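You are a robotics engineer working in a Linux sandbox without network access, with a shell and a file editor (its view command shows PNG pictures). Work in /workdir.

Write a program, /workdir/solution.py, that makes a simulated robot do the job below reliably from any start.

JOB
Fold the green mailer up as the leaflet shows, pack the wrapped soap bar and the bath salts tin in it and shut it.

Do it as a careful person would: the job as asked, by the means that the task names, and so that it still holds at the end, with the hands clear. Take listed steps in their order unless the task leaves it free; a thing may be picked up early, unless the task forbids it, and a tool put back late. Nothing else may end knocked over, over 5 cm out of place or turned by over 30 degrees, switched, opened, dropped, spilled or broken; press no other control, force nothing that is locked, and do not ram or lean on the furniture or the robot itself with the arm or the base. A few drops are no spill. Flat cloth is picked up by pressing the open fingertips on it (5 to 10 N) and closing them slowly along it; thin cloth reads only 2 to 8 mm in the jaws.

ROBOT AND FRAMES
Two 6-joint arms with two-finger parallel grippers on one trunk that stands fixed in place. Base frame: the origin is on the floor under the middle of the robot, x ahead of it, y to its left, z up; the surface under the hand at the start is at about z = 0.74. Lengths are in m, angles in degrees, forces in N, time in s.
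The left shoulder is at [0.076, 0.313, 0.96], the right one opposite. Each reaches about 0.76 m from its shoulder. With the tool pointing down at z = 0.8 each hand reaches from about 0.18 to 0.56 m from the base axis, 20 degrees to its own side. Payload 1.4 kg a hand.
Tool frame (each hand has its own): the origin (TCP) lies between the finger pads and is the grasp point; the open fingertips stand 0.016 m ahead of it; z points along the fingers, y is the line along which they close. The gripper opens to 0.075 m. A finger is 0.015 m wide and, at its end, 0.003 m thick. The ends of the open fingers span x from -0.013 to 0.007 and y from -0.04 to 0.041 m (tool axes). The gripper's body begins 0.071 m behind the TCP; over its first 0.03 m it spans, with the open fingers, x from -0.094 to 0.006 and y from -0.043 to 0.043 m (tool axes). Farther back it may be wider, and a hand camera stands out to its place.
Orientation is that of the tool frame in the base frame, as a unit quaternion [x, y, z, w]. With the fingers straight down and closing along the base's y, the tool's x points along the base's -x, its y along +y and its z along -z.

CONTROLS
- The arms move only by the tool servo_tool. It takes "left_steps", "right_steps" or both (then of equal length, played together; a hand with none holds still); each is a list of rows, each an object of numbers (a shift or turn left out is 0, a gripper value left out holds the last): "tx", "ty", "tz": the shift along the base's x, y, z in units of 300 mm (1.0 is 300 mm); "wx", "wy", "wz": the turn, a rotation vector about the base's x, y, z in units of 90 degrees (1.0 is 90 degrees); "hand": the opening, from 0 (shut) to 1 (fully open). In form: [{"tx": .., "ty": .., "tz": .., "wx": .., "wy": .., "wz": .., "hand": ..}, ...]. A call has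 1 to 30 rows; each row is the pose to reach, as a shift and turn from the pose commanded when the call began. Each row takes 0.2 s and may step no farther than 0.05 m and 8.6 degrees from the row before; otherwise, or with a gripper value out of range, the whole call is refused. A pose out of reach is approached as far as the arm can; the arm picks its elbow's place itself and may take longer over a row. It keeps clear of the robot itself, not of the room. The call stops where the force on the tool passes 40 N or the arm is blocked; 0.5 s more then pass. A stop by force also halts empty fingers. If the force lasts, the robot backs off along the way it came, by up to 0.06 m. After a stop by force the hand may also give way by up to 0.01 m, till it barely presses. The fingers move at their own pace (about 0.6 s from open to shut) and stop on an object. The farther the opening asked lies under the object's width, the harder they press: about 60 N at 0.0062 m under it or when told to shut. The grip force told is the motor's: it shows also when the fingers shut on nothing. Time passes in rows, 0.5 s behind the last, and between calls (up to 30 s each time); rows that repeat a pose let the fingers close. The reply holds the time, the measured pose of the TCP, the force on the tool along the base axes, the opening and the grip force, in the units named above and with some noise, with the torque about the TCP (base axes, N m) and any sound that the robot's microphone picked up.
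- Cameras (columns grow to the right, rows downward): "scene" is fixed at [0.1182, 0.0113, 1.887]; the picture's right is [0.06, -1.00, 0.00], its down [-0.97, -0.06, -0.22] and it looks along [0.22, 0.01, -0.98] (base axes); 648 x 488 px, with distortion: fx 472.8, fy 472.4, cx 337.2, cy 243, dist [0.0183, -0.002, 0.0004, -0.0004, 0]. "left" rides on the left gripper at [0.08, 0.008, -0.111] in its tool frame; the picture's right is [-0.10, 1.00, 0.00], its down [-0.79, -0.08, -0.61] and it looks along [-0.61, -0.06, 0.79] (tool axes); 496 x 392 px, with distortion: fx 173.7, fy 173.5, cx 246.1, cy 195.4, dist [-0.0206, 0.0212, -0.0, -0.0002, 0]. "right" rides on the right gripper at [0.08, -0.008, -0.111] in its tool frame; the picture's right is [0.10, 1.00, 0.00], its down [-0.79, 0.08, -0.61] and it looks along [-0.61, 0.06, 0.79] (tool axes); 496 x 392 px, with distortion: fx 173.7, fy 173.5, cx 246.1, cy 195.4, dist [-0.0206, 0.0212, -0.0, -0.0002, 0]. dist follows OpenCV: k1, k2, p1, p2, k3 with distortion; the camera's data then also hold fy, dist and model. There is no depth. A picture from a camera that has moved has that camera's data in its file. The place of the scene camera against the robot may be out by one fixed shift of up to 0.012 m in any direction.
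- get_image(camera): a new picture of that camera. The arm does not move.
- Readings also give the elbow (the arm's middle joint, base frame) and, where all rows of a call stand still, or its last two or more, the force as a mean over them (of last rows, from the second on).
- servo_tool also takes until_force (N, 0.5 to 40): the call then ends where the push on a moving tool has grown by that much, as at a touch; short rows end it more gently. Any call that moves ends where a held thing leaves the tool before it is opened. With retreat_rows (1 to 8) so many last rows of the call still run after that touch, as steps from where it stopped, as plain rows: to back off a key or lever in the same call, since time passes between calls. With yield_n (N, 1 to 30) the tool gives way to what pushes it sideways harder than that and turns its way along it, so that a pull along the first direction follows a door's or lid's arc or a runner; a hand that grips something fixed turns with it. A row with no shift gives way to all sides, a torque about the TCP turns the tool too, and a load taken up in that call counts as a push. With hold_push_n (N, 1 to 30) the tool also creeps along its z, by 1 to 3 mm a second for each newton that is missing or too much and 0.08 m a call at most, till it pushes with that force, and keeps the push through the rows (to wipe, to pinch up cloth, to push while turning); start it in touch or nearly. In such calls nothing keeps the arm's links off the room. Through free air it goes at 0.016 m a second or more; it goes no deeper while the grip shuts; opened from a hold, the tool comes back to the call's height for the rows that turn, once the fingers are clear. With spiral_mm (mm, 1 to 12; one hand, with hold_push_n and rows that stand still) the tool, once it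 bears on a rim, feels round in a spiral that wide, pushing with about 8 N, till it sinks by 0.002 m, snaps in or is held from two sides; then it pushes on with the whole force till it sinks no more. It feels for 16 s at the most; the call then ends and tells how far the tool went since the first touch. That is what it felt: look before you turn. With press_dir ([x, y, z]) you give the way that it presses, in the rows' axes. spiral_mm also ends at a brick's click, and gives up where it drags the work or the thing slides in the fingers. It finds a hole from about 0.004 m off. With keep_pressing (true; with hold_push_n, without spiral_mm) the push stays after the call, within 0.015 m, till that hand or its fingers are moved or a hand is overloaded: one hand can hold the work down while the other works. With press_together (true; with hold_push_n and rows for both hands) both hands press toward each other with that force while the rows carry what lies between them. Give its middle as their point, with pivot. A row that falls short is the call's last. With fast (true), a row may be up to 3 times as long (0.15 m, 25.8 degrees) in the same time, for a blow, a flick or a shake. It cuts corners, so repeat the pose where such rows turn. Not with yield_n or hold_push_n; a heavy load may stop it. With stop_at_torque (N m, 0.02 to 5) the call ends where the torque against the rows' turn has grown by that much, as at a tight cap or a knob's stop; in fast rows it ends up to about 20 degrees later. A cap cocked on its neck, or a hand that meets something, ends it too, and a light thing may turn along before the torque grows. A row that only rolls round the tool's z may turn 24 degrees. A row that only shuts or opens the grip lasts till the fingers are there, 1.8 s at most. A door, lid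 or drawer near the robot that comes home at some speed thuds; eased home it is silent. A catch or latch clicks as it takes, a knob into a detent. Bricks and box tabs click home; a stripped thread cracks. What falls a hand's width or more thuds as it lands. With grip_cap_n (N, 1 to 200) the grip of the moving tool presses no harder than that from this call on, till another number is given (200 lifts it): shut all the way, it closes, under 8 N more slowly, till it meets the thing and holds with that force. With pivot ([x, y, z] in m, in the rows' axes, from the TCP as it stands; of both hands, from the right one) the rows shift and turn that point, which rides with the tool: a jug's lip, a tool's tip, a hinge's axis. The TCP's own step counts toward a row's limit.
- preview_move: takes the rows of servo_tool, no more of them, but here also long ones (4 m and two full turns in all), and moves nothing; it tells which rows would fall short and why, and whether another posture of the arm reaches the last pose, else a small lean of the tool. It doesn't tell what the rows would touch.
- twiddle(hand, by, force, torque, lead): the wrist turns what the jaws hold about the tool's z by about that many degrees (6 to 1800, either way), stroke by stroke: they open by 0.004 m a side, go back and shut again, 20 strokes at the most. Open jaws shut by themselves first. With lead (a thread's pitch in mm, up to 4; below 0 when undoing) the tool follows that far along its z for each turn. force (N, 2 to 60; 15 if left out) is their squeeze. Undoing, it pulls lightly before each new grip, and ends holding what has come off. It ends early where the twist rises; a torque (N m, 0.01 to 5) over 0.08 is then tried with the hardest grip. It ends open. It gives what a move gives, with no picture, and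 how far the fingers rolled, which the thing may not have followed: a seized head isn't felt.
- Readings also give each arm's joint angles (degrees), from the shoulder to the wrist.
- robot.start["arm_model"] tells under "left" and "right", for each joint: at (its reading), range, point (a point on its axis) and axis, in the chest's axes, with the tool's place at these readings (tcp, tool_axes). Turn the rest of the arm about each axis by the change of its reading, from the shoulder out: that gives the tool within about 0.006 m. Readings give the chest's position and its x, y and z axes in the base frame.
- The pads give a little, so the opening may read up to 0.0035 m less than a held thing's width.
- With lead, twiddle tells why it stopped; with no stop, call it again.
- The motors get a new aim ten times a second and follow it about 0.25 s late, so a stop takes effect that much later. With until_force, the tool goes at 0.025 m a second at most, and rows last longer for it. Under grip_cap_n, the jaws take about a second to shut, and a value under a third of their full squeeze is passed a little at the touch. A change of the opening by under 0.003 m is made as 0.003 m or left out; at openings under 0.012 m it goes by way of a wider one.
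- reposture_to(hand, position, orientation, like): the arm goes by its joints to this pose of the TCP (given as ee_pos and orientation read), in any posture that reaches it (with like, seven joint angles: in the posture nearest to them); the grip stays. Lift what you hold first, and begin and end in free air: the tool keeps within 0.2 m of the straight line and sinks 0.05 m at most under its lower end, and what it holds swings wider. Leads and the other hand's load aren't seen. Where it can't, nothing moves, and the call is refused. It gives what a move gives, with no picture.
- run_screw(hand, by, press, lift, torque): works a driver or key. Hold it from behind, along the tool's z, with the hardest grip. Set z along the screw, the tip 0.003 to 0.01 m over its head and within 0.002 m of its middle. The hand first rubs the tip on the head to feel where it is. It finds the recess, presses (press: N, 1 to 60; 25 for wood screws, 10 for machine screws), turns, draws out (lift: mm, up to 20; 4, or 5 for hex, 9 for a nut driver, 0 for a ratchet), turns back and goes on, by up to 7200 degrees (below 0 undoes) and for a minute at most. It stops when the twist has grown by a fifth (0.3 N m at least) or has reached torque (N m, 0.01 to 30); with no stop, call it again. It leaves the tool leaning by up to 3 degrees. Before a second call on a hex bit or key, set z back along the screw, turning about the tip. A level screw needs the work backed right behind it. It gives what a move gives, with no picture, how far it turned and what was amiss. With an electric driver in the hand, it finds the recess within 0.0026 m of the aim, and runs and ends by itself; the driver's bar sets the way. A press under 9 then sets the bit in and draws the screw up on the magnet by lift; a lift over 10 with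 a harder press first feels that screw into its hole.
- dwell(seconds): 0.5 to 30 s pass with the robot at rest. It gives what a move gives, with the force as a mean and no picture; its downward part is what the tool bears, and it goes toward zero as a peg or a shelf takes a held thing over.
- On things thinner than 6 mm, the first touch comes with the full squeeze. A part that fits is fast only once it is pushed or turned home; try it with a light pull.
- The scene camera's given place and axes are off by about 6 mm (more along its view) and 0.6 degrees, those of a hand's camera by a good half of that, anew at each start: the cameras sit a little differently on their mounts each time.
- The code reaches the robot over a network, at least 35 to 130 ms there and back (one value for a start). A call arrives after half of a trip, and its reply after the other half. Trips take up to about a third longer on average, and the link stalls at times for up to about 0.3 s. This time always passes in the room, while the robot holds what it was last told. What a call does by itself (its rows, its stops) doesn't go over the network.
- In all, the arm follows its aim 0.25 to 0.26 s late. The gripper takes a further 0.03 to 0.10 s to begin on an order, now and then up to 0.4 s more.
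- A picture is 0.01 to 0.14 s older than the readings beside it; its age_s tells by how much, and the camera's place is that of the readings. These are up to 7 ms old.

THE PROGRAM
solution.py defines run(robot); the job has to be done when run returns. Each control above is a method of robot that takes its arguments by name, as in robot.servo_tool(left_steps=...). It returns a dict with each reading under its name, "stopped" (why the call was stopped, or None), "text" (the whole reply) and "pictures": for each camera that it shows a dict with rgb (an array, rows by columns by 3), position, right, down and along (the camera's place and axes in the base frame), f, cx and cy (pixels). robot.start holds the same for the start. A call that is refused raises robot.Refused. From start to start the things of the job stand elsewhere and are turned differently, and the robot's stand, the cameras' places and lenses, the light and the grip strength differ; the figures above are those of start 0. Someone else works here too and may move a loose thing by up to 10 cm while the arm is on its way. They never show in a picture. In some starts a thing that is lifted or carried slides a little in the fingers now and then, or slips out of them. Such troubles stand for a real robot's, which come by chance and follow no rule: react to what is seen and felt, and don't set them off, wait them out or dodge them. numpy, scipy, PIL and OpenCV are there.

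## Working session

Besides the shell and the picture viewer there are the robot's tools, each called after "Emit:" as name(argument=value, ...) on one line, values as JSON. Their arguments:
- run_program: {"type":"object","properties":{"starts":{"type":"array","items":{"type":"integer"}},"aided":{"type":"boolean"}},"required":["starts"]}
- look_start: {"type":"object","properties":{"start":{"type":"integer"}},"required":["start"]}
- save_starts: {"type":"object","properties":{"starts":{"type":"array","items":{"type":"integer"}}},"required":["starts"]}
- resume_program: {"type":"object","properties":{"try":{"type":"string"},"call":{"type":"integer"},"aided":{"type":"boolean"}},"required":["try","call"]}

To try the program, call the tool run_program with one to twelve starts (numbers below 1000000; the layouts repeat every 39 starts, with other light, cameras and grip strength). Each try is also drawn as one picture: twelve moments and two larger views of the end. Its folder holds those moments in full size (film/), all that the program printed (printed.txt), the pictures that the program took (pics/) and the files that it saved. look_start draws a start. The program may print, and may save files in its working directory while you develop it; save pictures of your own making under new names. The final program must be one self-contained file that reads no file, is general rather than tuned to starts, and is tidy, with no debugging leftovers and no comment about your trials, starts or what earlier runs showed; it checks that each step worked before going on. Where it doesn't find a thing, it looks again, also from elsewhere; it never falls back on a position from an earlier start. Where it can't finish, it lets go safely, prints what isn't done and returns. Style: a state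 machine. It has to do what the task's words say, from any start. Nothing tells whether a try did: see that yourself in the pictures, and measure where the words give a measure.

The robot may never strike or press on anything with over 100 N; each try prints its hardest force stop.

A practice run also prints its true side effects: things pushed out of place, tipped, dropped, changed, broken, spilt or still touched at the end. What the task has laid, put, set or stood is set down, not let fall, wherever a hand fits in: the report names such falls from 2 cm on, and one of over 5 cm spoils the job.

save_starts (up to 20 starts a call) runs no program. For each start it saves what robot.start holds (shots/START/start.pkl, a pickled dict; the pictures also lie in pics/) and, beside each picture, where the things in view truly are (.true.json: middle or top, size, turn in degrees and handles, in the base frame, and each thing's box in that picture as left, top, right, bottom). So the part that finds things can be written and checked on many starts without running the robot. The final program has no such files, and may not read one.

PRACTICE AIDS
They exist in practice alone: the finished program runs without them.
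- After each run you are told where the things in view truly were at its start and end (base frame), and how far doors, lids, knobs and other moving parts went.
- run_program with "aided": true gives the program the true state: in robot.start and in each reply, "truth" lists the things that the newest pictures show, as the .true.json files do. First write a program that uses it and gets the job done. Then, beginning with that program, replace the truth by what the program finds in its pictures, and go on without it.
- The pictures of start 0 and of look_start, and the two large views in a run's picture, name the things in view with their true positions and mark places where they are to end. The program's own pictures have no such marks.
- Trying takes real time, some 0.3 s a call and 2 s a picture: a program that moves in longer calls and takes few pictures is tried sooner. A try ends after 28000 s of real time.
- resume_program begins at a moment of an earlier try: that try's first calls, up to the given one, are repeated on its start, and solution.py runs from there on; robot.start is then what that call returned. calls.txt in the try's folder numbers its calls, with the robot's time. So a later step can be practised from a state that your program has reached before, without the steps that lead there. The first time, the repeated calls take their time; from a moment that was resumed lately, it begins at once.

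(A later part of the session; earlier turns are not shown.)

```bash
cd /workdir && cat src/a_geo.py src/b_cam.py src/c_arm.py src/d_rig.py
```

```text
import numpy as np
import cv2
from scipy.optimize import least_squares
from scipy.spatial.transform import Rotation

TABLE = 0.740                 # height of the table top
CARD = 0.002                  # thickness of the board
SIDES = ('left', 'right')
UP = np.array([0.0, 0.0, 1.0])
DOWN = np.diag([-1.0, 1.0, -1.0])      # fingers straight down, camera toward the robot


class Trouble(Exception):
    """A step did not work."""


# ---------------------------------------------------------------- geometry

def vec(*a):
    return np.array(a, float)


def mm(*a):
    return np.array(a, float) / 1000


def unit(v):
    return np.asarray(v, float) / (np.linalg.norm(v) + 1e-12)


def skew(a):
    return np.array([[0, -a[2], a[1]], [a[2], 0, -a[0]], [-a[1], a[0], 0]], float)


def spin(w):
    """Rotation matrix of a rotation vector."""
    return cv2.Rodrigues(np.asarray(w, float))[0]


def rotvec(R):
    return Rotation.from_matrix(R).as_rotvec()


def turn(axis, degrees):
    return spin(unit(axis) * np.radians(degrees))


def rx(degrees):
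    return turn((1, 0, 0), degrees)


def ry(degrees):
    return turn((0, 1, 0), degrees)


def rz(degrees):
    return turn((0, 0, 1), degrees)


def wrap(degrees):
    return (degrees + 180) % 360 - 180


def heading(v):
    return np.degrees(np.arctan2(v[1], v[0]))


def aim(z, x):
    """The tool's axes with the fingers along z and the camera side toward x."""
    z = unit(z)
    x = unit(np.asarray(x, float) - z * np.dot(x, z))
    return np.column_stack([x, np.cross(z, x), z])


class Pose:
    """A rigid transform; pose @ pose chains them, pose(points) maps points."""

    def __init__(self, t=(0, 0, 0), R=None):
        self.t = np.array(t, float)
        self.R = np.eye(3) if R is None else R

    def __matmul__(self, other):
        return Pose(self.R @ other.t + self.t, self.R @ other.R)

    def __call__(self, points):
        return points @ self.R.T + self.t

    def inverse(self):
        return Pose(-self.R.T @ self.t, self.R.T)

    def nudged(self, x):
        """Shifted by x[:3] and turned about its origin by x[3:], in the outer axes."""
        return Pose(self.t + x[:3], spin(x[3:]) @ self.R)

    def minus(self, other):
        return np.r_[self.t - other.t, rotvec(self.R @ other.R.T)]


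# ---------------------------------------------------------------- pictures

class View:
    """A picture with its lens and its camera's pose."""

    def __init__(self, picture, name):
        self.name = name
        self.rgb = picture['rgb']
        self.h, self.w = self.rgb.shape[:2]
        axes = np.column_stack([picture['right'], picture['down'], picture['along']])
        self.told = Pose(picture['position'], Rotation.from_matrix(axes).as_matrix())
        self.pose = self.told
        self.f = vec(picture['f'], picture.get('fy', picture['f']))
        self.c = vec(picture['cx'], picture['cy'])
        self.k = np.array(picture.get('dist', np.zeros(5)), float)
        self.colour = self.rgb.astype(np.float32)
        soft = cv2.GaussianBlur(self.colour, (0, 0), 0.7)
        self.soft = soft
        self.green = (soft[..., 1] - (soft[..., 0] + soft[..., 2]) / 2) / (soft.sum(-1) + 30)

    def lens(self, P):
        z = np.maximum(P[..., 2], 1e-3)
        x, y = np.clip(P[..., 0] / z, -2.2, 2.2), np.clip(P[..., 1] / z, -2.2, 2.2)
        r2, k = x * x + y * y, self.k
        g = 1 + r2 * (k[0] + r2 * (k[1] + r2 * k[4]))
        u = x * g + 2 * k[2] * x * y + k[3] * (r2 + 2 * x * x)
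        v = y * g + k[2] * (r2 + 2 * y * y) + 2 * k[3] * x * y
        return np.stack([u, v], -1) * self.f + self.c

    def project(self, points, pose=None):
        pose = pose or self.pose
        return self.lens((points - pose.t) @ pose.R)

    def inside(self, uv, border=0):
        return (uv >= border).all(-1) & (uv <= vec(self.w, self.h) - 1 - border).all(-1)

    def rays(self, uv):
        K = np.array([[self.f[0], 0, self.c[0]], [0, self.f[1], self.c[1]], [0, 0, 1]])
        flat = cv2.undistortPointsIter(np.asarray(uv, float).reshape(-1, 1, 2), K, self.k, None, None,
                                       (cv2.TERM_CRITERIA_COUNT, 20, 0)).reshape(-1, 2)
        return np.column_stack([flat, np.ones(len(flat))]) @ self.pose.R.T

    def on_level(self, uv, z):
        rays = self.rays(uv)
        return self.pose.t + rays * ((z - self.pose.t[2]) / rays[:, 2])[:, None]


def sample(image, uv):
    """The image's values at an array of places of shape (rows, columns, 2)."""
    uv = uv.astype(np.float32)
    return cv2.remap(image, uv[..., 0], uv[..., 1], cv2.INTER_LINEAR, borderMode=cv2.BORDER_REPLICATE)


# ---------------------------------------------------------------- the arms

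JOINTS = [0, 1, 3, 4, 5, 6]                       # the joints that exist, of the seven that are read
STIFFNESS = vec(80, 80, 80, 10, 10, 10)           # N m per radian
PLAY = np.radians([0.15, 0.04, 0.0, 0.05, 0.15, 0.13])
TIP = Pose(mm(0, 0, 16))                          # the end of the fingers, from the TCP
OPENING = 0.075


class Arm:
    """One arm's kinematics, and the difference between where it is read to be and where it is."""

    def __init__(self, name, start):
        model, chest = start['arm_model'][name], np.array(start['chest position'])
        self.name = name
        self.side = 1 if name == 'left' else -1
        self.at = np.radians(model['at'])[JOINTS]
        self.range = np.radians(model['range'])[JOINTS]
        self.points = np.array(model['point'])[JOINTS] + chest
        self.axes = np.array([unit(a) for a in np.array(model['axis'])[JOINTS]])
        self.cross = [skew(a) for a in self.axes]
        self.cross2 = [K @ K for K in self.cross]
        self.tcp = Pose(np.array(model['tcp']) + chest,
                        Rotation.from_matrix(np.transpose(model['tool_axes'])).as_matrix())
        self.ordered = self.reading(start)
        self.q = self.solve(self.ordered, self.at)[0]
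        self.told_mount = self.ordered.inverse() @ View(start['pictures'][name], name).told
        self.lag = np.zeros(6)
        self.opening = start[name + '_width']
        self.errors = np.zeros(16)                # joint zeros, camera mount, sag
        self.tip_in_camera = self.told_mount.inverse() @ TIP

    def reading(self, reply):
        return Pose(reply[self.name + '_ee_pos'], Rotation.from_quat(reply[self.name + '_orientation']).as_matrix())

    def chain(self, q):
        """The TCP's pose, and each joint's point and axis."""
        R, t, points, axes = np.eye(3), np.zeros(3), np.zeros((6, 3)), np.zeros((6, 3))
        sin, cos = np.sin(q - self.at), np.cos(q - self.at)
        for i in range(6):
            points[i], axes[i] = R @ self.points[i] + t, R @ self.axes[i]
            R = R @ (np.eye(3) + sin[i] * self.cross[i] + (1 - cos[i]) * self.cross2[i])
            t = points[i] - R @ self.points[i]
        return Pose(t, R) @ self.tcp, points, axes

    def solve(self, goal, q):
        """Joint angles near q that put the TCP at the goal, and by how far they miss it."""
        q = q.copy()
        for _ in range(50):
            pose, points, axes = self.chain(q)
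            miss = np.r_[goal.t - pose.t, 0.2 * cv2.Rodrigues(goal.R @ pose.R.T)[0].ravel()]
            if np.linalg.norm(miss) < 2e-5:
                break
            J = np.vstack([np.cross(axes, pose.t - points).T, 0.2 * axes.T])
            step = np.linalg.solve(J.T @ J + 1e-6 * np.eye(6), J.T @ miss)
            q += step * min(1, 0.3 / np.abs(step).max())
            q = np.clip(q, self.range[:, 0] - 0.5, self.range[:, 1] + 0.5)
            q[2] = max(q[2], 0.0)
        return q, np.linalg.norm(miss)

    def weight(self, q):
        """The share of a full load that gravity puts on each joint."""
        pose, points, axes = self.chain(q)
        centres = np.array([(points[1] + points[2]) / 2, (points[2] + points[3]) / 2, points[4], pose(mm(-45, 0, -100))])
        masses = vec(1.5, 1.0, 0.7, 0.6)
        torque = [axes[j] @ np.cross(masses[k:] @ (centres[k:] - points[j]), -9.8 * UP)
                  for j, k in enumerate((0, 0, 1, 2, 3, 3))]
        return np.array(torque) / vec(1, 6, 4, 1, 1, 1)

    def slack(self, q, errors):
        """True joint angles less those that are read."""
        return errors[:6] + self.weight(q) * np.r_[0, np.radians([0.15, 0.8, 0.4, 0.8]) + errors[12:], 0]

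    def mount(self, errors):
        return self.told_mount.nudged(errors[6:12])

    def camera_pose(self, q, lag, errors=None):
        errors = self.errors if errors is None else errors
        return self.chain(q + self.slack(q, errors) - PLAY * lag)[0] @ self.mount(errors)

    def tip_pose(self, q=None):
        """Where the fingertips truly are."""
        return self.camera_pose(self.q if q is None else q, self.lag) @ self.tip_in_camera

    def angles_for(self, tip, q):
        """The readings at which the fingertips truly stand at this pose, and the room left to the joints' ends."""
        goal = tip @ (self.mount(self.errors) @ self.tip_in_camera).inverse()
        true, miss = self.solve(goal, q + self.errors[:6])
        q = true - self.slack(true, self.errors)
        room = np.degrees(np.minimum(q - self.range[:, 0], self.range[:, 1] - q).min())
        return q, (room if miss < 1e-3 else -90.0)

    def order_for(self, q, lag):
        """The order that leaves the joints at q, when each comes there in the sense of lag."""
        load = self.weight(q)
        friction = vec(0.30, 0.27, 0.0, 0.48, 0.58, 0.58) + vec(0, 0.58, 0.63, 0.25, 0.9, 0) * np.abs(load)
        droop = vec(0, 0.06, 0.04, 0.3, 1.1, 0) * load
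        return q + np.radians(friction * lag - droop)

    def give(self, q, force):
        """The joint orders beyond the arm's place that make the fingertips push with this force."""
        pose, points, axes = self.chain(q)
        return np.cross(axes, pose(TIP.t) - points) @ force / STIFFNESS


# ---------------------------------------------------------------- moving

class Key:
    """A pose of the fingertips on a path, with the opening (m) and the push (N) to have there."""

    def __init__(self, t, R, grip=None, push=(0, 0, 0), wait=0, speed=None):
        self.pose = Pose(t, R)
        self.grip, self.push, self.wait, self.speed = grip, np.array(push, float), wait, speed


class Rig:
    """Both arms, moved by the true place of their fingertips, and the cameras."""

    def __init__(self, robot):
        self.robot = robot
        self.reply = robot.start
        self.arms = {name: Arm(name, robot.start) for name in SIDES}
        self.keys = {name: self.here(name) for name in SIDES}
        self.scene_pose = View(robot.start['pictures']['scene'], 'scene').told
        self.clicks = 0

    def tip(self, name):
        return self.arms[name].tip_pose()

    def here(self, name):
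        pose = self.tip(name)
        return Key(pose.t, pose.R)

    def width(self, name):
        return self.reply[name + '_width']

    def look(self, name):
        view = View(self.robot.get_image(camera=name)['pictures'][name], name)
        if name == 'scene':
            view.pose = self.scene_pose
        else:
            arm = self.arms[name]
            view.q, view.lag = arm.solve(view.told @ arm.told_mount.inverse(), arm.q)[0], arm.lag.copy()
            view.pose = arm.camera_pose(view.q, view.lag)
        return view

    def rows(self, paths, speed):
        """The paths cut into rows of 0.2 s: for each hand a list of (pose, grip, push)."""
        rows = {name: [] for name in paths}
        last = {name: self.keys[name] for name in paths}
        for i in range(max(len(path) for path in paths.values())):
            keys = {name: path[min(i, len(path) - 1)] for name, path in paths.items()}
            steps = {name: keys[name].pose.minus(last[name].pose) for name in paths}
            pace = 0.2 * min(key.speed or speed for key in keys.values())
            count = max(max(np.linalg.norm(s[:3]) / pace, np.linalg.norm(s[3:]) / min(0.12, 8 * pace))
                        for s in steps.values())
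            count, wait = max(1, int(np.ceil(count))), max(key.wait for key in keys.values())
            for name, key in keys.items():
                for k in [*range(1, count + 1), *[count] * wait]:
                    share = k / count
                    rows[name].append((last[name].pose.nudged(steps[name] * share), key.grip,
                                       last[name].push + (key.push - last[name].push) * share))
            last = keys
        return rows

    def room(self, name, keys, q=None):
        """The least room (degrees) that the joints have to their ends at these keys."""
        arm, least = self.arms[name], 90.0
        q = arm.q if q is None else q
        for key in keys:
            q, room = arm.angles_for(key.pose, q)
            least = min(least, room)
        return least

    def orders(self, name, rows):
        """TCP orders for these rows, with the joints' friction and the push allowed for."""
        arm = self.arms[name]
        q, lag, orders = arm.q, arm.lag.copy(), []
        for pose, grip, push in rows:
            new, room = arm.angles_for(pose, q)
            if room < 1.5:
                raise Trouble(f'the {name} hand cannot reach {np.round(pose.t, 3)}')
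            moving = np.abs(new - q) > 3e-4
            lag = np.where(moving, np.sign(new - q), lag)
            q = np.where(moving, new, q)
            orders.append((arm.chain(arm.order_for(new, lag) + arm.give(new, push))[0], grip))
        arm.lag = lag
        return orders

    def move(self, speed=0.15, settle=1, **paths):
        """Takes the hands through their keys together."""
        paths = {name: path if isinstance(path, list) else [path] for name, path in paths.items()}
        rows = self.rows(paths, speed)
        orders = {name: self.orders(name, r + r[-1:] * settle) for name, r in rows.items()}
        for name, path in paths.items():
            self.keys[name] = path[-1]
        self.send(orders)

    def send(self, orders):
        split = {name: [] for name in orders}
        last = {name: self.arms[name].ordered for name in orders}
        for row in zip(*orders.values()):
            steps = [pose.minus(last[name]) for name, (pose, _) in zip(orders, row)]
            count = int(max(max(np.linalg.norm(s[:3]) / 0.048, np.linalg.norm(s[3:]) / 0.145) for s in steps)) + 1
            for name, step, (pose, grip) in zip(orders, steps, row):
                split[name] += [(last[name].nudged(step * k / count), grip) for k in range(1, count + 1)]
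                last[name] = pose
        total = len(next(iter(split.values())))
        for first in range(0, total, 30):
            call = {}
            for name, rows in split.items():
                arm, steps = self.arms[name], []
                for pose, grip in rows[first:first + 30]:
                    step = pose.minus(arm.ordered) / np.repeat([0.3, np.pi / 2], 3)
                    steps.append(dict(zip(('tx', 'ty', 'tz', 'wx', 'wy', 'wz'), map(float, step))))
                    if grip is not None:
                        steps[-1]['hand'] = float(np.clip(grip / OPENING, 0, 1))
                call[name + '_steps'] = steps
                arm.ordered = pose
            self.take(self.robot.servo_tool(**call))
            if self.reply['stopped']:
                for name in split:
                    self.arms[name].ordered = self.arms[name].reading(self.reply)
                    self.keys[name] = self.here(name)
                raise Trouble(f"a move was stopped: {self.reply['stopped']}")

    def take(self, reply):
        self.reply = reply
        self.clicks += reply['text'].lower().count('click')
        for arm in self.arms.values():
            arm.q = arm.solve(arm.reading(reply), np.radians(reply[arm.name + '_joint angles'])[JOINTS])[0]
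```

```bash
cd /workdir && cat src/e_model.py src/f_see.py src/g_job.py
```

```text
# ---------------------------------------------------------------- the mailer's shape

def _panels():
    """The flat blank in mm, x to the right and y toward the lid.

    For each panel: the panel it hangs on, a point of its crease, the crease's axis, its outline.
    """
    ear = [(88.4, 58.5), (137, 58.5), (139.5, 61), (139.5, 101), (115, 114.5), (88.4, 116.5)]
    notch = [(-10.5, -117.6), (-7.4, -110.2), (0, -107.1), (7.4, -110.2), (10.5, -117.6)]
    corner = [(77.7, 227.3), (77.7, 263), (76, 271.5), (71.2, 279), (64, 283.8), (55.5, 285.5)]
    panels = {
        'base': (None, None, None, [(-90.8, -56), (90.8, -56), (90.8, 56), (-90.8, 56)]),
        'front': ('base', (0, -56), (-1, 0), [(-88.4, -56), (-88.4, -117.6), *notch, (88.4, -117.6), (88.4, -56)]),
        'back': ('base', (0, 56), (1, 0), [(-88.4, 56), (88.4, 56), (88.4, 118), (-88.4, 118)]),
        'lid': ('back', (0, 118), (1, 0), [(-82.6, 118), (82.6, 118), (82.6, 227.3), (-82.6, 227.3)]),
        'tuck': ('lid', (0, 227.3), (1, 0), corner + [(-x, y) for x, y in corner[::-1]])}
    for side, s in (('R', 1), ('L', -1)):
        for name, parent, x, outline in (
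                ('outer', 'base', 90.8, [(90.8, -56), (152.8, -56), (152.8, 56), (90.8, 56)]),
                ('top', 'outer' + side, 152.8, [(152.8, -53.6), (157.6, -53.6), (157.6, 53.6), (152.8, 53.6)]),
                ('inner', 'top' + side, 157.6, [(157.6, -53.6), (217, -50.5), (217, 50.5), (157.6, 53.6)]),
                ('earF', 'front', 88.4, [(x, -y) for x, y in ear[::-1]]),
                ('earB', 'back', 88.4, ear),
                ('wing', 'lid', 82.6, [(82.6, 122), (95, 124), (110, 134), (124, 150), (135.5, 167), (135.5, 204),
                                       (82.6, 223.5)])):
            panels[name + side] = (parent, (s * x, 0), (0, -s), [(s * a, b) for a, b in outline[::s]])
    return panels


PANELS = _panels()
NAMES = list(PANELS)
OUTLINE = {name: np.array([mm(x, y, 0) for x, y in panel[3]]) for name, panel in PANELS.items()}


def _along(outline, step):
    """Points along an outline, and its direction at each."""
    points, ways = [], []
    for a, b in zip(outline, np.roll(outline, -1, 0)):
        count = max(1, int(np.linalg.norm(b - a) / step))
        points += [a + (b - a) * (k + 0.5) / count for k in range(count)]
        ways += [unit(b - a)] * count
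    return np.array(points), np.array(ways)


_RIMS = [_along(OUTLINE[name], 0.005) for name in NAMES]
RIM, RIM_WAY = (np.vstack(part) for part in zip(*_RIMS))
RIM_PANEL = np.concatenate([np.full(len(points), i) for i, (points, _) in enumerate(_RIMS)])
FINE_OUTLINE = {name: np.array([a + (b - a) * k / 4 for a, b in zip(Q, np.roll(Q, -1, 0)) for k in range(4)])
                for name, Q in OUTLINE.items()}


class Mailer:
    """The mailer's pose and the angle of each crease, in degrees from flat."""

    def __init__(self, pose, angles=None):
        self.pose = pose
        self.angles = {name: 0.0 for name in NAMES[1:]} | (angles or {})
        self.panels = {'base': pose}
        for name, (parent, point, axis, _) in list(PANELS.items())[1:]:
            R, point = turn((*axis, 0), self.angles[name]), mm(*point, 0)
            self.panels[name] = self.panels[parent] @ Pose(point - R @ point, R)

    @staticmethod
    def lying(x, y, yaw, angles=None):
        return Mailer(Pose((x, y, TABLE + CARD / 2), rz(yaw)), angles)

    @property
    def yaw(self):
        return heading(self.pose.R[:, 0])

    def folded(self, **angles):
        return Mailer(self.pose, self.angles | angles)

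    def at(self, x, y, z=0.0, panel='base'):
        """The place of a point given in mm in a panel's flat coordinates."""
        return self.panels[panel](mm(x, y, z))

    def way(self, x, y, z=0.0, panel='base'):
        return self.panels[panel].R @ vec(x, y, z)

    def rim(self, chosen=slice(None)):
        R = np.array([self.panels[name].R for name in NAMES])[RIM_PANEL[chosen]]
        t = np.array([self.panels[name].t for name in NAMES])[RIM_PANEL[chosen]]
        return np.einsum('nij,nj->ni', R, RIM[chosen]) + t, np.einsum('nij,nj->ni', R, RIM_WAY[chosen])

    def silhouette(self, view, names=NAMES):
        mask = np.zeros((view.h, view.w), np.uint8)
        for name in names:
            points = (view.pose.inverse() @ self.panels[name])(FINE_OUTLINE[name])
            points = points[points[:, 2] > 0.01]
            if len(points) > 2:
                cv2.fillPoly(mask, [np.round(view.lens(points) * 16).astype(np.int32)], 1, shift=4)
        return mask


# ---------------------------------------------------------------- seeing the mailer

GREEN, NOT_GREEN = 0.10, 0.07          # greenness of the board at least, and of the room at most


def outline_matches(view, mailer, reach):
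    """Finds the green outline within reach pixels of where the model has it.

    Gives the rim points that were found, their places in the picture and the outward normals there.
    """
    points, ways = mailer.rim()
    uv = view.project(points)
    along = view.project(points + ways * 1e-3) - uv
    normals = along[:, ::-1] * vec(1, -1) / (np.linalg.norm(along, axis=1)[:, None] + 1e-9)
    mask = mailer.silhouette(view).astype(np.float32)
    outer, inner = sample(mask, np.stack([uv + 3 * normals, uv - 3 * normals]))
    normals[outer > inner] *= -1
    seen = np.flatnonzero((np.abs(outer - inner) > 0.9) & view.inside(uv, 4))
    if not len(seen):
        return seen, uv[seen], normals[seen]
    uv, normals = uv[seen], normals[seen]
    s, k = np.arange(-reach - 3, reach + 3.01, 0.5), 6
    line = uv[:, None] + normals[:, None] * s[None, :, None]
    green, colour = sample(view.green, line), sample(view.colour, line)
    edge = (green[:, :-2 * k] > GREEN) & (green[:, 2 * k:] < NOT_GREEN) & \
        (colour[:, 2 * k:, 1] > 0.8 * colour[:, :-2 * k, 1])
    score = edge * (green[:, k - 2:-k - 2] - green[:, k + 2:-k + 2]) * np.exp(-0.5 * (s[k:-k] / reach) ** 2)
    best, rows = score.argmax(1), np.arange(len(seen))
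    found = score[rows, best] > 0.02
    window = colour[rows[:, None], best[:, None] + np.arange(2 * k + 1)]
    step = window[:, 0] - window[:, -1]
    share = np.einsum('nkc,nc->nk', window - window[:, -1:], step) / ((step * step).sum(1)[:, None] + 1e-6)
    offset = s[best] + (np.clip(share, -0.2, 1.2).sum(1) - 0.5) * 0.5
    return seen[found], (uv + normals * offset[:, None])[found], normals[found]


def search_blank(views):
    """The flat blank's place on the table, from its green shape, and how well that fits (1 is perfect)."""
    cell, x0, y0, size = 0.005, -0.15, -0.7, 280
    X, Y = np.meshgrid(x0 + cell * np.arange(size), y0 + cell * np.arange(size), indexing='ij')
    grid = np.stack([X, Y, np.full_like(X, TABLE)], -1)
    votes, counts = np.zeros((2, size, size), np.float32)
    for view in views:
        uv = view.project(grid)
        green, light = sample(view.green, uv), sample(view.soft[..., 1], uv)
        known = view.inside(uv) & ((green > GREEN) | (light > 0.6 * np.median(view.soft[..., 1])))
        votes += known * np.where(green > GREEN, 1.0, -0.6)
        counts += known
    evidence = (votes / np.maximum(counts, 1)).astype(np.float32)
    best, half = (-1.0,), 68
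    for yaw in range(-180, 180, 4):
        shape = np.zeros((2 * half + 1,) * 2, np.float32)
        for outline in OUTLINE.values():
            cells = (outline @ rz(yaw).T)[:, 1::-1] / cell + half
            cv2.fillPoly(shape, [np.round(cells * 16).astype(np.int32)], 1, shift=4)
        pattern = 2 * shape - cv2.dilate(shape, np.ones((9, 9)))
        score = cv2.matchTemplate(evidence, pattern, cv2.TM_CCORR) / shape.sum()
        i, j = np.unravel_index(score.argmax(), score.shape)
        best = max(best, (float(score[i, j]), x0 + (i + half) * cell, y0 + (j + half) * cell, yaw))
    return Mailer.lying(*best[1:]), best[0]


def locate_camera(view, mailer, reaches=(24, 16, 10, 5, 3, 3)):
    """Fits the view's pose to the mailer.  Gives the weight matrix of that fit, or None for a poor one."""
    prior, x = view.pose, np.zeros(6)
    for reach in reaches:
        chosen, uv, normals = outline_matches(view, mailer, reach)
        points = mailer.rim(chosen)[0]

        def misfit(x):
            return np.r_[((view.project(points, prior.nudged(x)) - uv) * normals).sum(1), x / np.repeat([0.02, 0.1], 3)]

        fit = least_squares(misfit, x, loss='cauchy', f_scale=reach / 5, x_scale=0.01, max_nfev=15)
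        x = fit.x
        view.pose = prior.nudged(x)
    if (np.abs(fit.fun[:-6]) < 0.8).sum() < 90:
        view.pose = prior
        return None
    return fit.jac.T @ fit.jac


FINGER_MARK = mm(6.3, 0, 15.2)          # midway between the two places where the fingers look 3 mm thick


def fingertips(views, mount):
    """Where the middle between the open fingertips lies in the camera's axes, or None if they are not made out."""
    step = 0.25
    Y, Z = np.meshgrid(np.arange(-60, 60, step), np.arange(36, -4, -step))
    uv = views[0].lens(mount.inverse()(np.stack([np.full_like(Y, 6.0), Y, Z], -1) / 1000))
    found = []
    for view in views:
        light, rays = sample(view.colour[..., 1], uv), []
        for side in (-1, 1):
            columns = np.abs(Y[0] - side * 39) < 17
            patch, y = light[:, columns], Y[0, columns]
            around = np.r_[patch[:120, :12].ravel(), patch[:120, -12:].ravel(), patch[:20].ravel()]
            ground, finger = np.median(around), np.percentile(patch[-50:], 15)
            dark = (ground - patch) / max(ground - finger, 1)
            dark = dark * cv2.dilate((dark > 0.5).astype(np.uint8), np.ones((21, 21)))
            widths = dark.sum(1) * step
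            thin = np.flatnonzero(widths[:-10] < 3.0)
            if len(thin) and around.std() < 0.25 * (ground - finger):
                row = thin.max()
                band = dark[row:row + 8].sum(0)
                z = np.interp(3.0, widths[row:row + 2], Z[row:row + 2, 0])
                ray = mm(6, band @ y / (band.sum() + 1e-9), z) - mount.t
                rays.append(ray / ray[2])
        if len(rays) == 2:
            found.append(mount.R.T @ (rays[0] + rays[1]) / 2 * 0.078 / (rays[1][1] - rays[0][1]))
    return np.median(found, axis=0) if len(found) > 1 else None


def calibrate(rig, blank, views):
    """Fits both arms' errors and the blank's place to hand pictures of the flat blank.  Gives the blank."""
    marks = {name: fingertips([v for v in views if v.name == name], rig.arms[name].told_mount) for name in SIDES}
    spread = np.r_[np.radians([1.2, 1.0, 1.0, 1.5, 1.5, 1.5]), [0.004] * 3, np.radians([0.5] * 3), np.radians([0.3] * 4)]
    floor = np.diag(np.r_[[0.0006] * 3, np.radians([0.15] * 3)] ** 2)
    shots = []
    for view in views:
        weight = locate_camera(view, blank)
        if weight is not None:
            whiten = np.linalg.inv(np.linalg.cholesky(np.linalg.inv(weight) * 1.5 + floor))
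            shots.append((view, blank.pose.inverse() @ view.pose, whiten))
    if min(sum(view.name == name for view, _, _ in shots) for name in SIDES) < 4:
        raise Trouble('too few good pictures of the blank')

    def unpack(x):
        return blank.pose.nudged(np.r_[x[:2] * 0.03, 0, 0, 0, x[2] * 0.1]), \
            {'left': x[3:19] * spread, 'right': x[19:] * spread}

    def misfit(x):
        pose, errors = unpack(x)
        out = [x]
        for view, relative, whiten in shots:
            camera = rig.arms[view.name].camera_pose(view.q, view.lag, errors[view.name])
            out.append(whiten @ camera.minus(pose @ relative))
        for name, mark in marks.items():
            if mark is not None:
                out.append((rig.arms[name].mount(errors[name])(mark) - FINGER_MARK) / 0.0004)
        return np.concatenate(out)

    fit = least_squares(misfit, np.zeros(35), loss='soft_l1', f_scale=2.0, max_nfev=25)
    pose, errors = unpack(fit.x)
    for name, arm in rig.arms.items():
        arm.errors = errors[name]
        arm.tip_in_camera = arm.mount(arm.errors).inverse() @ TIP
        rig.keys[name] = rig.here(name)
    for view in views:
        view.pose = rig.arms[view.name].camera_pose(view.q, view.lag)
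    note('calibrated', len(shots), 'rms', np.sqrt((fit.fun[35:] ** 2).mean()), marks, fit.x)
    return Mailer(pose)


# ---------------------------------------------------------------- the job

def hand_axes(yaw, out=0.0, roll=0.0):
    """Fingers down with the camera on the side opposite the heading yaw; out tilts them toward that heading."""
    return rz(yaw) @ ry(-out) @ rx(roll) @ DOWN


class Job:
    def __init__(self, robot):
        self.rig = Rig(robot)
        self.box = None

    def park_key(self, name, grip=None):
        side = self.rig.arms[name].side
        return Key((0.27, side * 0.36, 0.95), hand_axes(-side * 25), grip)

    def park(self, *names, grip=None):
        self.rig.move(speed=0.2, settle=1, **{name: self.park_key(name, grip) for name in names or SIDES})

    def survey(self):
        rig = self.rig
        self.park(grip=OPENING)
        views = [rig.look(name) for name in ('scene', *SIDES)]
        blank, score = search_blank(views)
        note('search', blank.pose.t, blank.yaw, score)
        shots = []
        for name in SIDES:
            side = rig.arms[name].side
            for x, y, z, yaw, out, roll in ((0.33, 0.10, 0.92, -20, 0, 0), (0.30, 0.02, 0.86, 10, 20, -15),
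                                            (0.40, 0.02, 0.87, -50, 15, 15), (0.36, -0.03, 0.86, -90, 25, 0),
                                            (0.28, 0.04, 0.85, -100, -5, -15), (0.38, 0.12, 0.85, -110, 10, 25),
                                            (0.35, 0.14, 0.85, -45, -10, -10)):
                rig.move(speed=0.2, settle=2, **{name: Key((x, side * y, z), hand_axes(side * yaw, out, side * roll))})
                shots.append(rig.look(name))
            self.park(name)
        self.box = calibrate(rig, blank, shots)
        scene = rig.look('scene')
        if locate_camera(scene, self.box, (16, 10, 5, 3, 3)) is not None:
            rig.scene_pose = scene.pose
        note('blank', self.box.pose.t, self.box.yaw, 'scene', scene.pose.minus(scene.told))
        return shots
```

```bash
cd /workdir && cat exp/e6.py; echo ------; cat exp/e7.py; cat lg; cat tmp/base.py tmp/mont.py; ls runs runs/010_start8
```

```text
def main(job):
    rig=job.rig; b=job.box
    Rr=b.pose.R@aim((-0.2,0,-1),(0,-1,0))
    rig.move(right=Key(b.at(50,0,40),Rr,0.0))
    rig.move(speed=0.05,right=[Key(b.at(50,0,1),Rr),Key(b.at(50,0,1),Rr,push=(0,0,-12))]); rep(job,'right')
    for th,N in ((55,4),(35,4),(15,4),(0,4)):
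        w=0.05
        def key(phi,r,dz,push,down=0,lift=0):
            P=b.folded(outerL=phi).panels['outerL']
            R=P.R@aim((np.sin(np.radians(th)),0,-np.cos(np.radians(th))),(0,-1,0))
            p=P(mm(-r,0,dz))+lift*UP
            return Key(p-R@vec(0,w/2,0),R,w,push=P.R@vec(push,0,-down))
        z0=-1+2*np.sin(np.radians(th))
        rig.move(left=key(0,230,z0,0,lift=0.03))
        rig.move(speed=0.05,left=[key(0,230,z0,0),key(0,230,z0,0,2)]); rep(job,'left','down')
        rig.move(speed=0.03,left=[key(0,217,z0,1.5,2),key(0,217,z0,N,1.5)]); rep(job,'left','in'); tell(job,f'th {th}',('left',))
        for phi in (2,5,10,18):
            rig.move(speed=0.03,left=key(phi,217,z0,N)); rep(job,'left',phi); tell(job,f'phi {phi}',('left',))
        rig.move(speed=0.05,left=key(18,250,z0,0)); tell(job,'released',('left',))
        if abs(rig.robot.truth['outerL']['now'])>3: break
------
def main(job):
    rig=job.rig; b=job.box
    Rr=b.pose.R@aim((-0.2,0,-1),(0,-1,0))
    rig.move(right=Key(b.at(50,0,40),Rr,0.0))
    rig.move(speed=0.05,right=[Key(b.at(50,0,1),Rr),Key(b.at(50,0,1),Rr,push=(0,0,-12))])
    th,N,w=45,4,0.05
    def key(phi,r,dz,push,down=0,lift=0):
        P=b.folded(topL=phi/2,innerL=phi/2).panels['innerL']; t=np.radians(th+phi*0.1)
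        R=P.R@aim((np.sin(t),0,-np.cos(t)),(0,-1,0))
        p=P(mm(-r,0,dz))+lift*UP
        return Key(p-R@vec(0,w/2,0),R,w,push=P.R@vec(push,0,-down))
    z0=0
    rig.move(left=key(0,230,z0,0,lift=0.03))
    rig.move(speed=0.05,left=[key(0,230,z0,0),key(0,230,z0,0,2)])
    rig.move(speed=0.03,left=[key(0,217,z0,1.5,2),key(0,217,z0,N,1.5)]); rep(job,'left','in')
    p0=0
    for phi in (20,40,60,80):
        rig.move(speed=0.05,left=[key(a,217,z0,N) for a in range(p0+5,phi+1,5)]); p0=phi; rep(job,'left',phi); tell(job,f'phi {phi}',('left',))
    rig.move(speed=0.05,left=key(80,240,z0,0)); tell(job,'released',('left','scene'))
    rig.move(left=Key(b.at(-250,0,120),b.pose.R@aim((0,0,-1),(0,-1,0)),0)); tell(job,'released',('left','scene'))
    rig.robot.dwell(seconds=5); tell(job,'5 s',('left','scene'))
    # front wall with the left hand
    def key(phi,r,dz,push,down=0,lift=0):
        P=b.folded(front=phi).panels['front']; t=np.radians(40+phi*0.2)
        R=P.R@aim((0,np.sin(t),-np.cos(t)),(-1,0,0))
        p=P(mm(-40,-r,dz))+lift*UP
        s=np.sign((R@vec(0,1,0))@P.R@vec(0,-1,0))
        return Key(p-s*R@vec(0,w/2,0),R,w,push=P.R@vec(0,push,-down))
    rig.move(speed=0.05,right=Key(b.at(50,0,30),Rr))
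    Rr=b.pose.R@aim((-0.6,0.1,-1),(0,-1,0))
    rig.move(right=Key(b.at(0,20,30),Rr))
    rig.move(speed=0.05,right=[Key(b.at(0,20,3),Rr),Key(b.at(0,20,3),Rr,push=(0,0,-12))]); rep(job,'right')
    rig.move(left=[key(0,130,z0,0,lift=0.09),key(0,130,z0,0,lift=0.02)])
    rig.move(speed=0.05,left=[key(0,130,z0,0),key(0,130,z0,0,2)])
    rig.move(speed=0.03,left=[key(0,117.6,z0,1.5,2),key(0,117.6,z0,N,1.5)]); rep(job,'left','in')
    p0=0
    for phi in (15,30,45,60):
        rig.move(speed=0.05,left=[key(a,117.6,z0,N) for a in range(p0+5,phi+1,5)]); p0=phi; rep(job,'left',phi); tell(job,f'phi {phi}',('left',))
    rig.move(speed=0.05,left=key(60,140,z0,0)); tell(job,'released',('left','scene'))
#!/bin/bash
# lg [n]: logs of the last run(s)
for d in $(ls -d /workdir/runs/* | grep "$(ls -d /workdir/runs/* | tail -1 | sed 's/_start.*//')"); do echo "== $d"; cat $d/log.txt | cut -c1-${1:-230}; done
import pickle,glob,sys,json
exec(''.join(open(f).read() for f in sorted(glob.glob('/workdir/src/[a-y]_*.py'))))
np.set_printoptions(precision=3,suppress=True,linewidth=200)
note=print
def loadview(f):
    d=pickle.load(open(f,'rb'))
    v=View(dict(rgb=d['rgb'],position=d['t'],right=d['R'][:,0],down=d['R'][:,1],along=d['R'][:,2],f=d['f'][0],fy=d['f'][1],cx=d['c'][0],cy=d['c'][1],dist=d['k']),d['name']); v.d=d
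    if 'q' in d and d['name']!='scene': v.q=d['q'][d['name']]
    return v
def startof(s): return pickle.load(open(f'/workdir/shots/{s}/start.pkl','rb'))
import sys,cv2,numpy as np,glob,os
# mont.py out cols scale files...
out,cols,sc=sys.argv[1],int(sys.argv[2]),float(sys.argv[3]); fs=sys.argv[4:]
ims=[]
for f in fs:
    crop=None
    if ':' in f: f,c=f.split(':'); crop=list(map(int,c.split(',')))
    im=cv2.imread(f)
    if crop: im=im[crop[1]:crop[3],crop[0]:crop[2]]
    im=cv2.resize(im,None,fx=sc,fy=sc,interpolation=cv2.INTER_CUBIC if sc>1 else cv2.INTER_AREA)
    cv2.putText(im,os.path.basename(f)[:-4],(4,16),0,0.5,(0,0,255),1); ims.append(im)
H=max(i.shape[0] for i in ims); W=max(i.shape[1] for i in ims)
ims=[cv2.copyMakeBorder(i,0,H-i.shape[0],0,W-i.shape[1],0) for i in ims]
while len(ims)%cols: ims.append(np.zeros_like(ims[0]))
cv2.imwrite(out,np.vstack([np.hstack(ims[i:i+cols]) for i in range(0,len(ims),cols)]))
runs:
003_start8
004_start8
005_start8
006_start20
006_start8
007_start8
008_start8
009_start8
010_start8

runs/010_start8:
calls.txt
film
film.png
log.txt
pics
printed.txt
solution.py
state_75.pkl
view_0043_left.pkl
view_0045_left.pkl
view_0047_left.pkl
view_0049_left.pkl
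view_0051_left.pkl
view_0052_scene.pkl
view_0054_left.pkl
view_0055_scene.pkl
view_0057_left.pkl
view_0058_scene.pkl
view_0066_left.pkl
view_0068_left.pkl
view_0070_left.pkl
view_0072_left.pkl
view_0074_left.pkl
view_0075_scene.pkl
```

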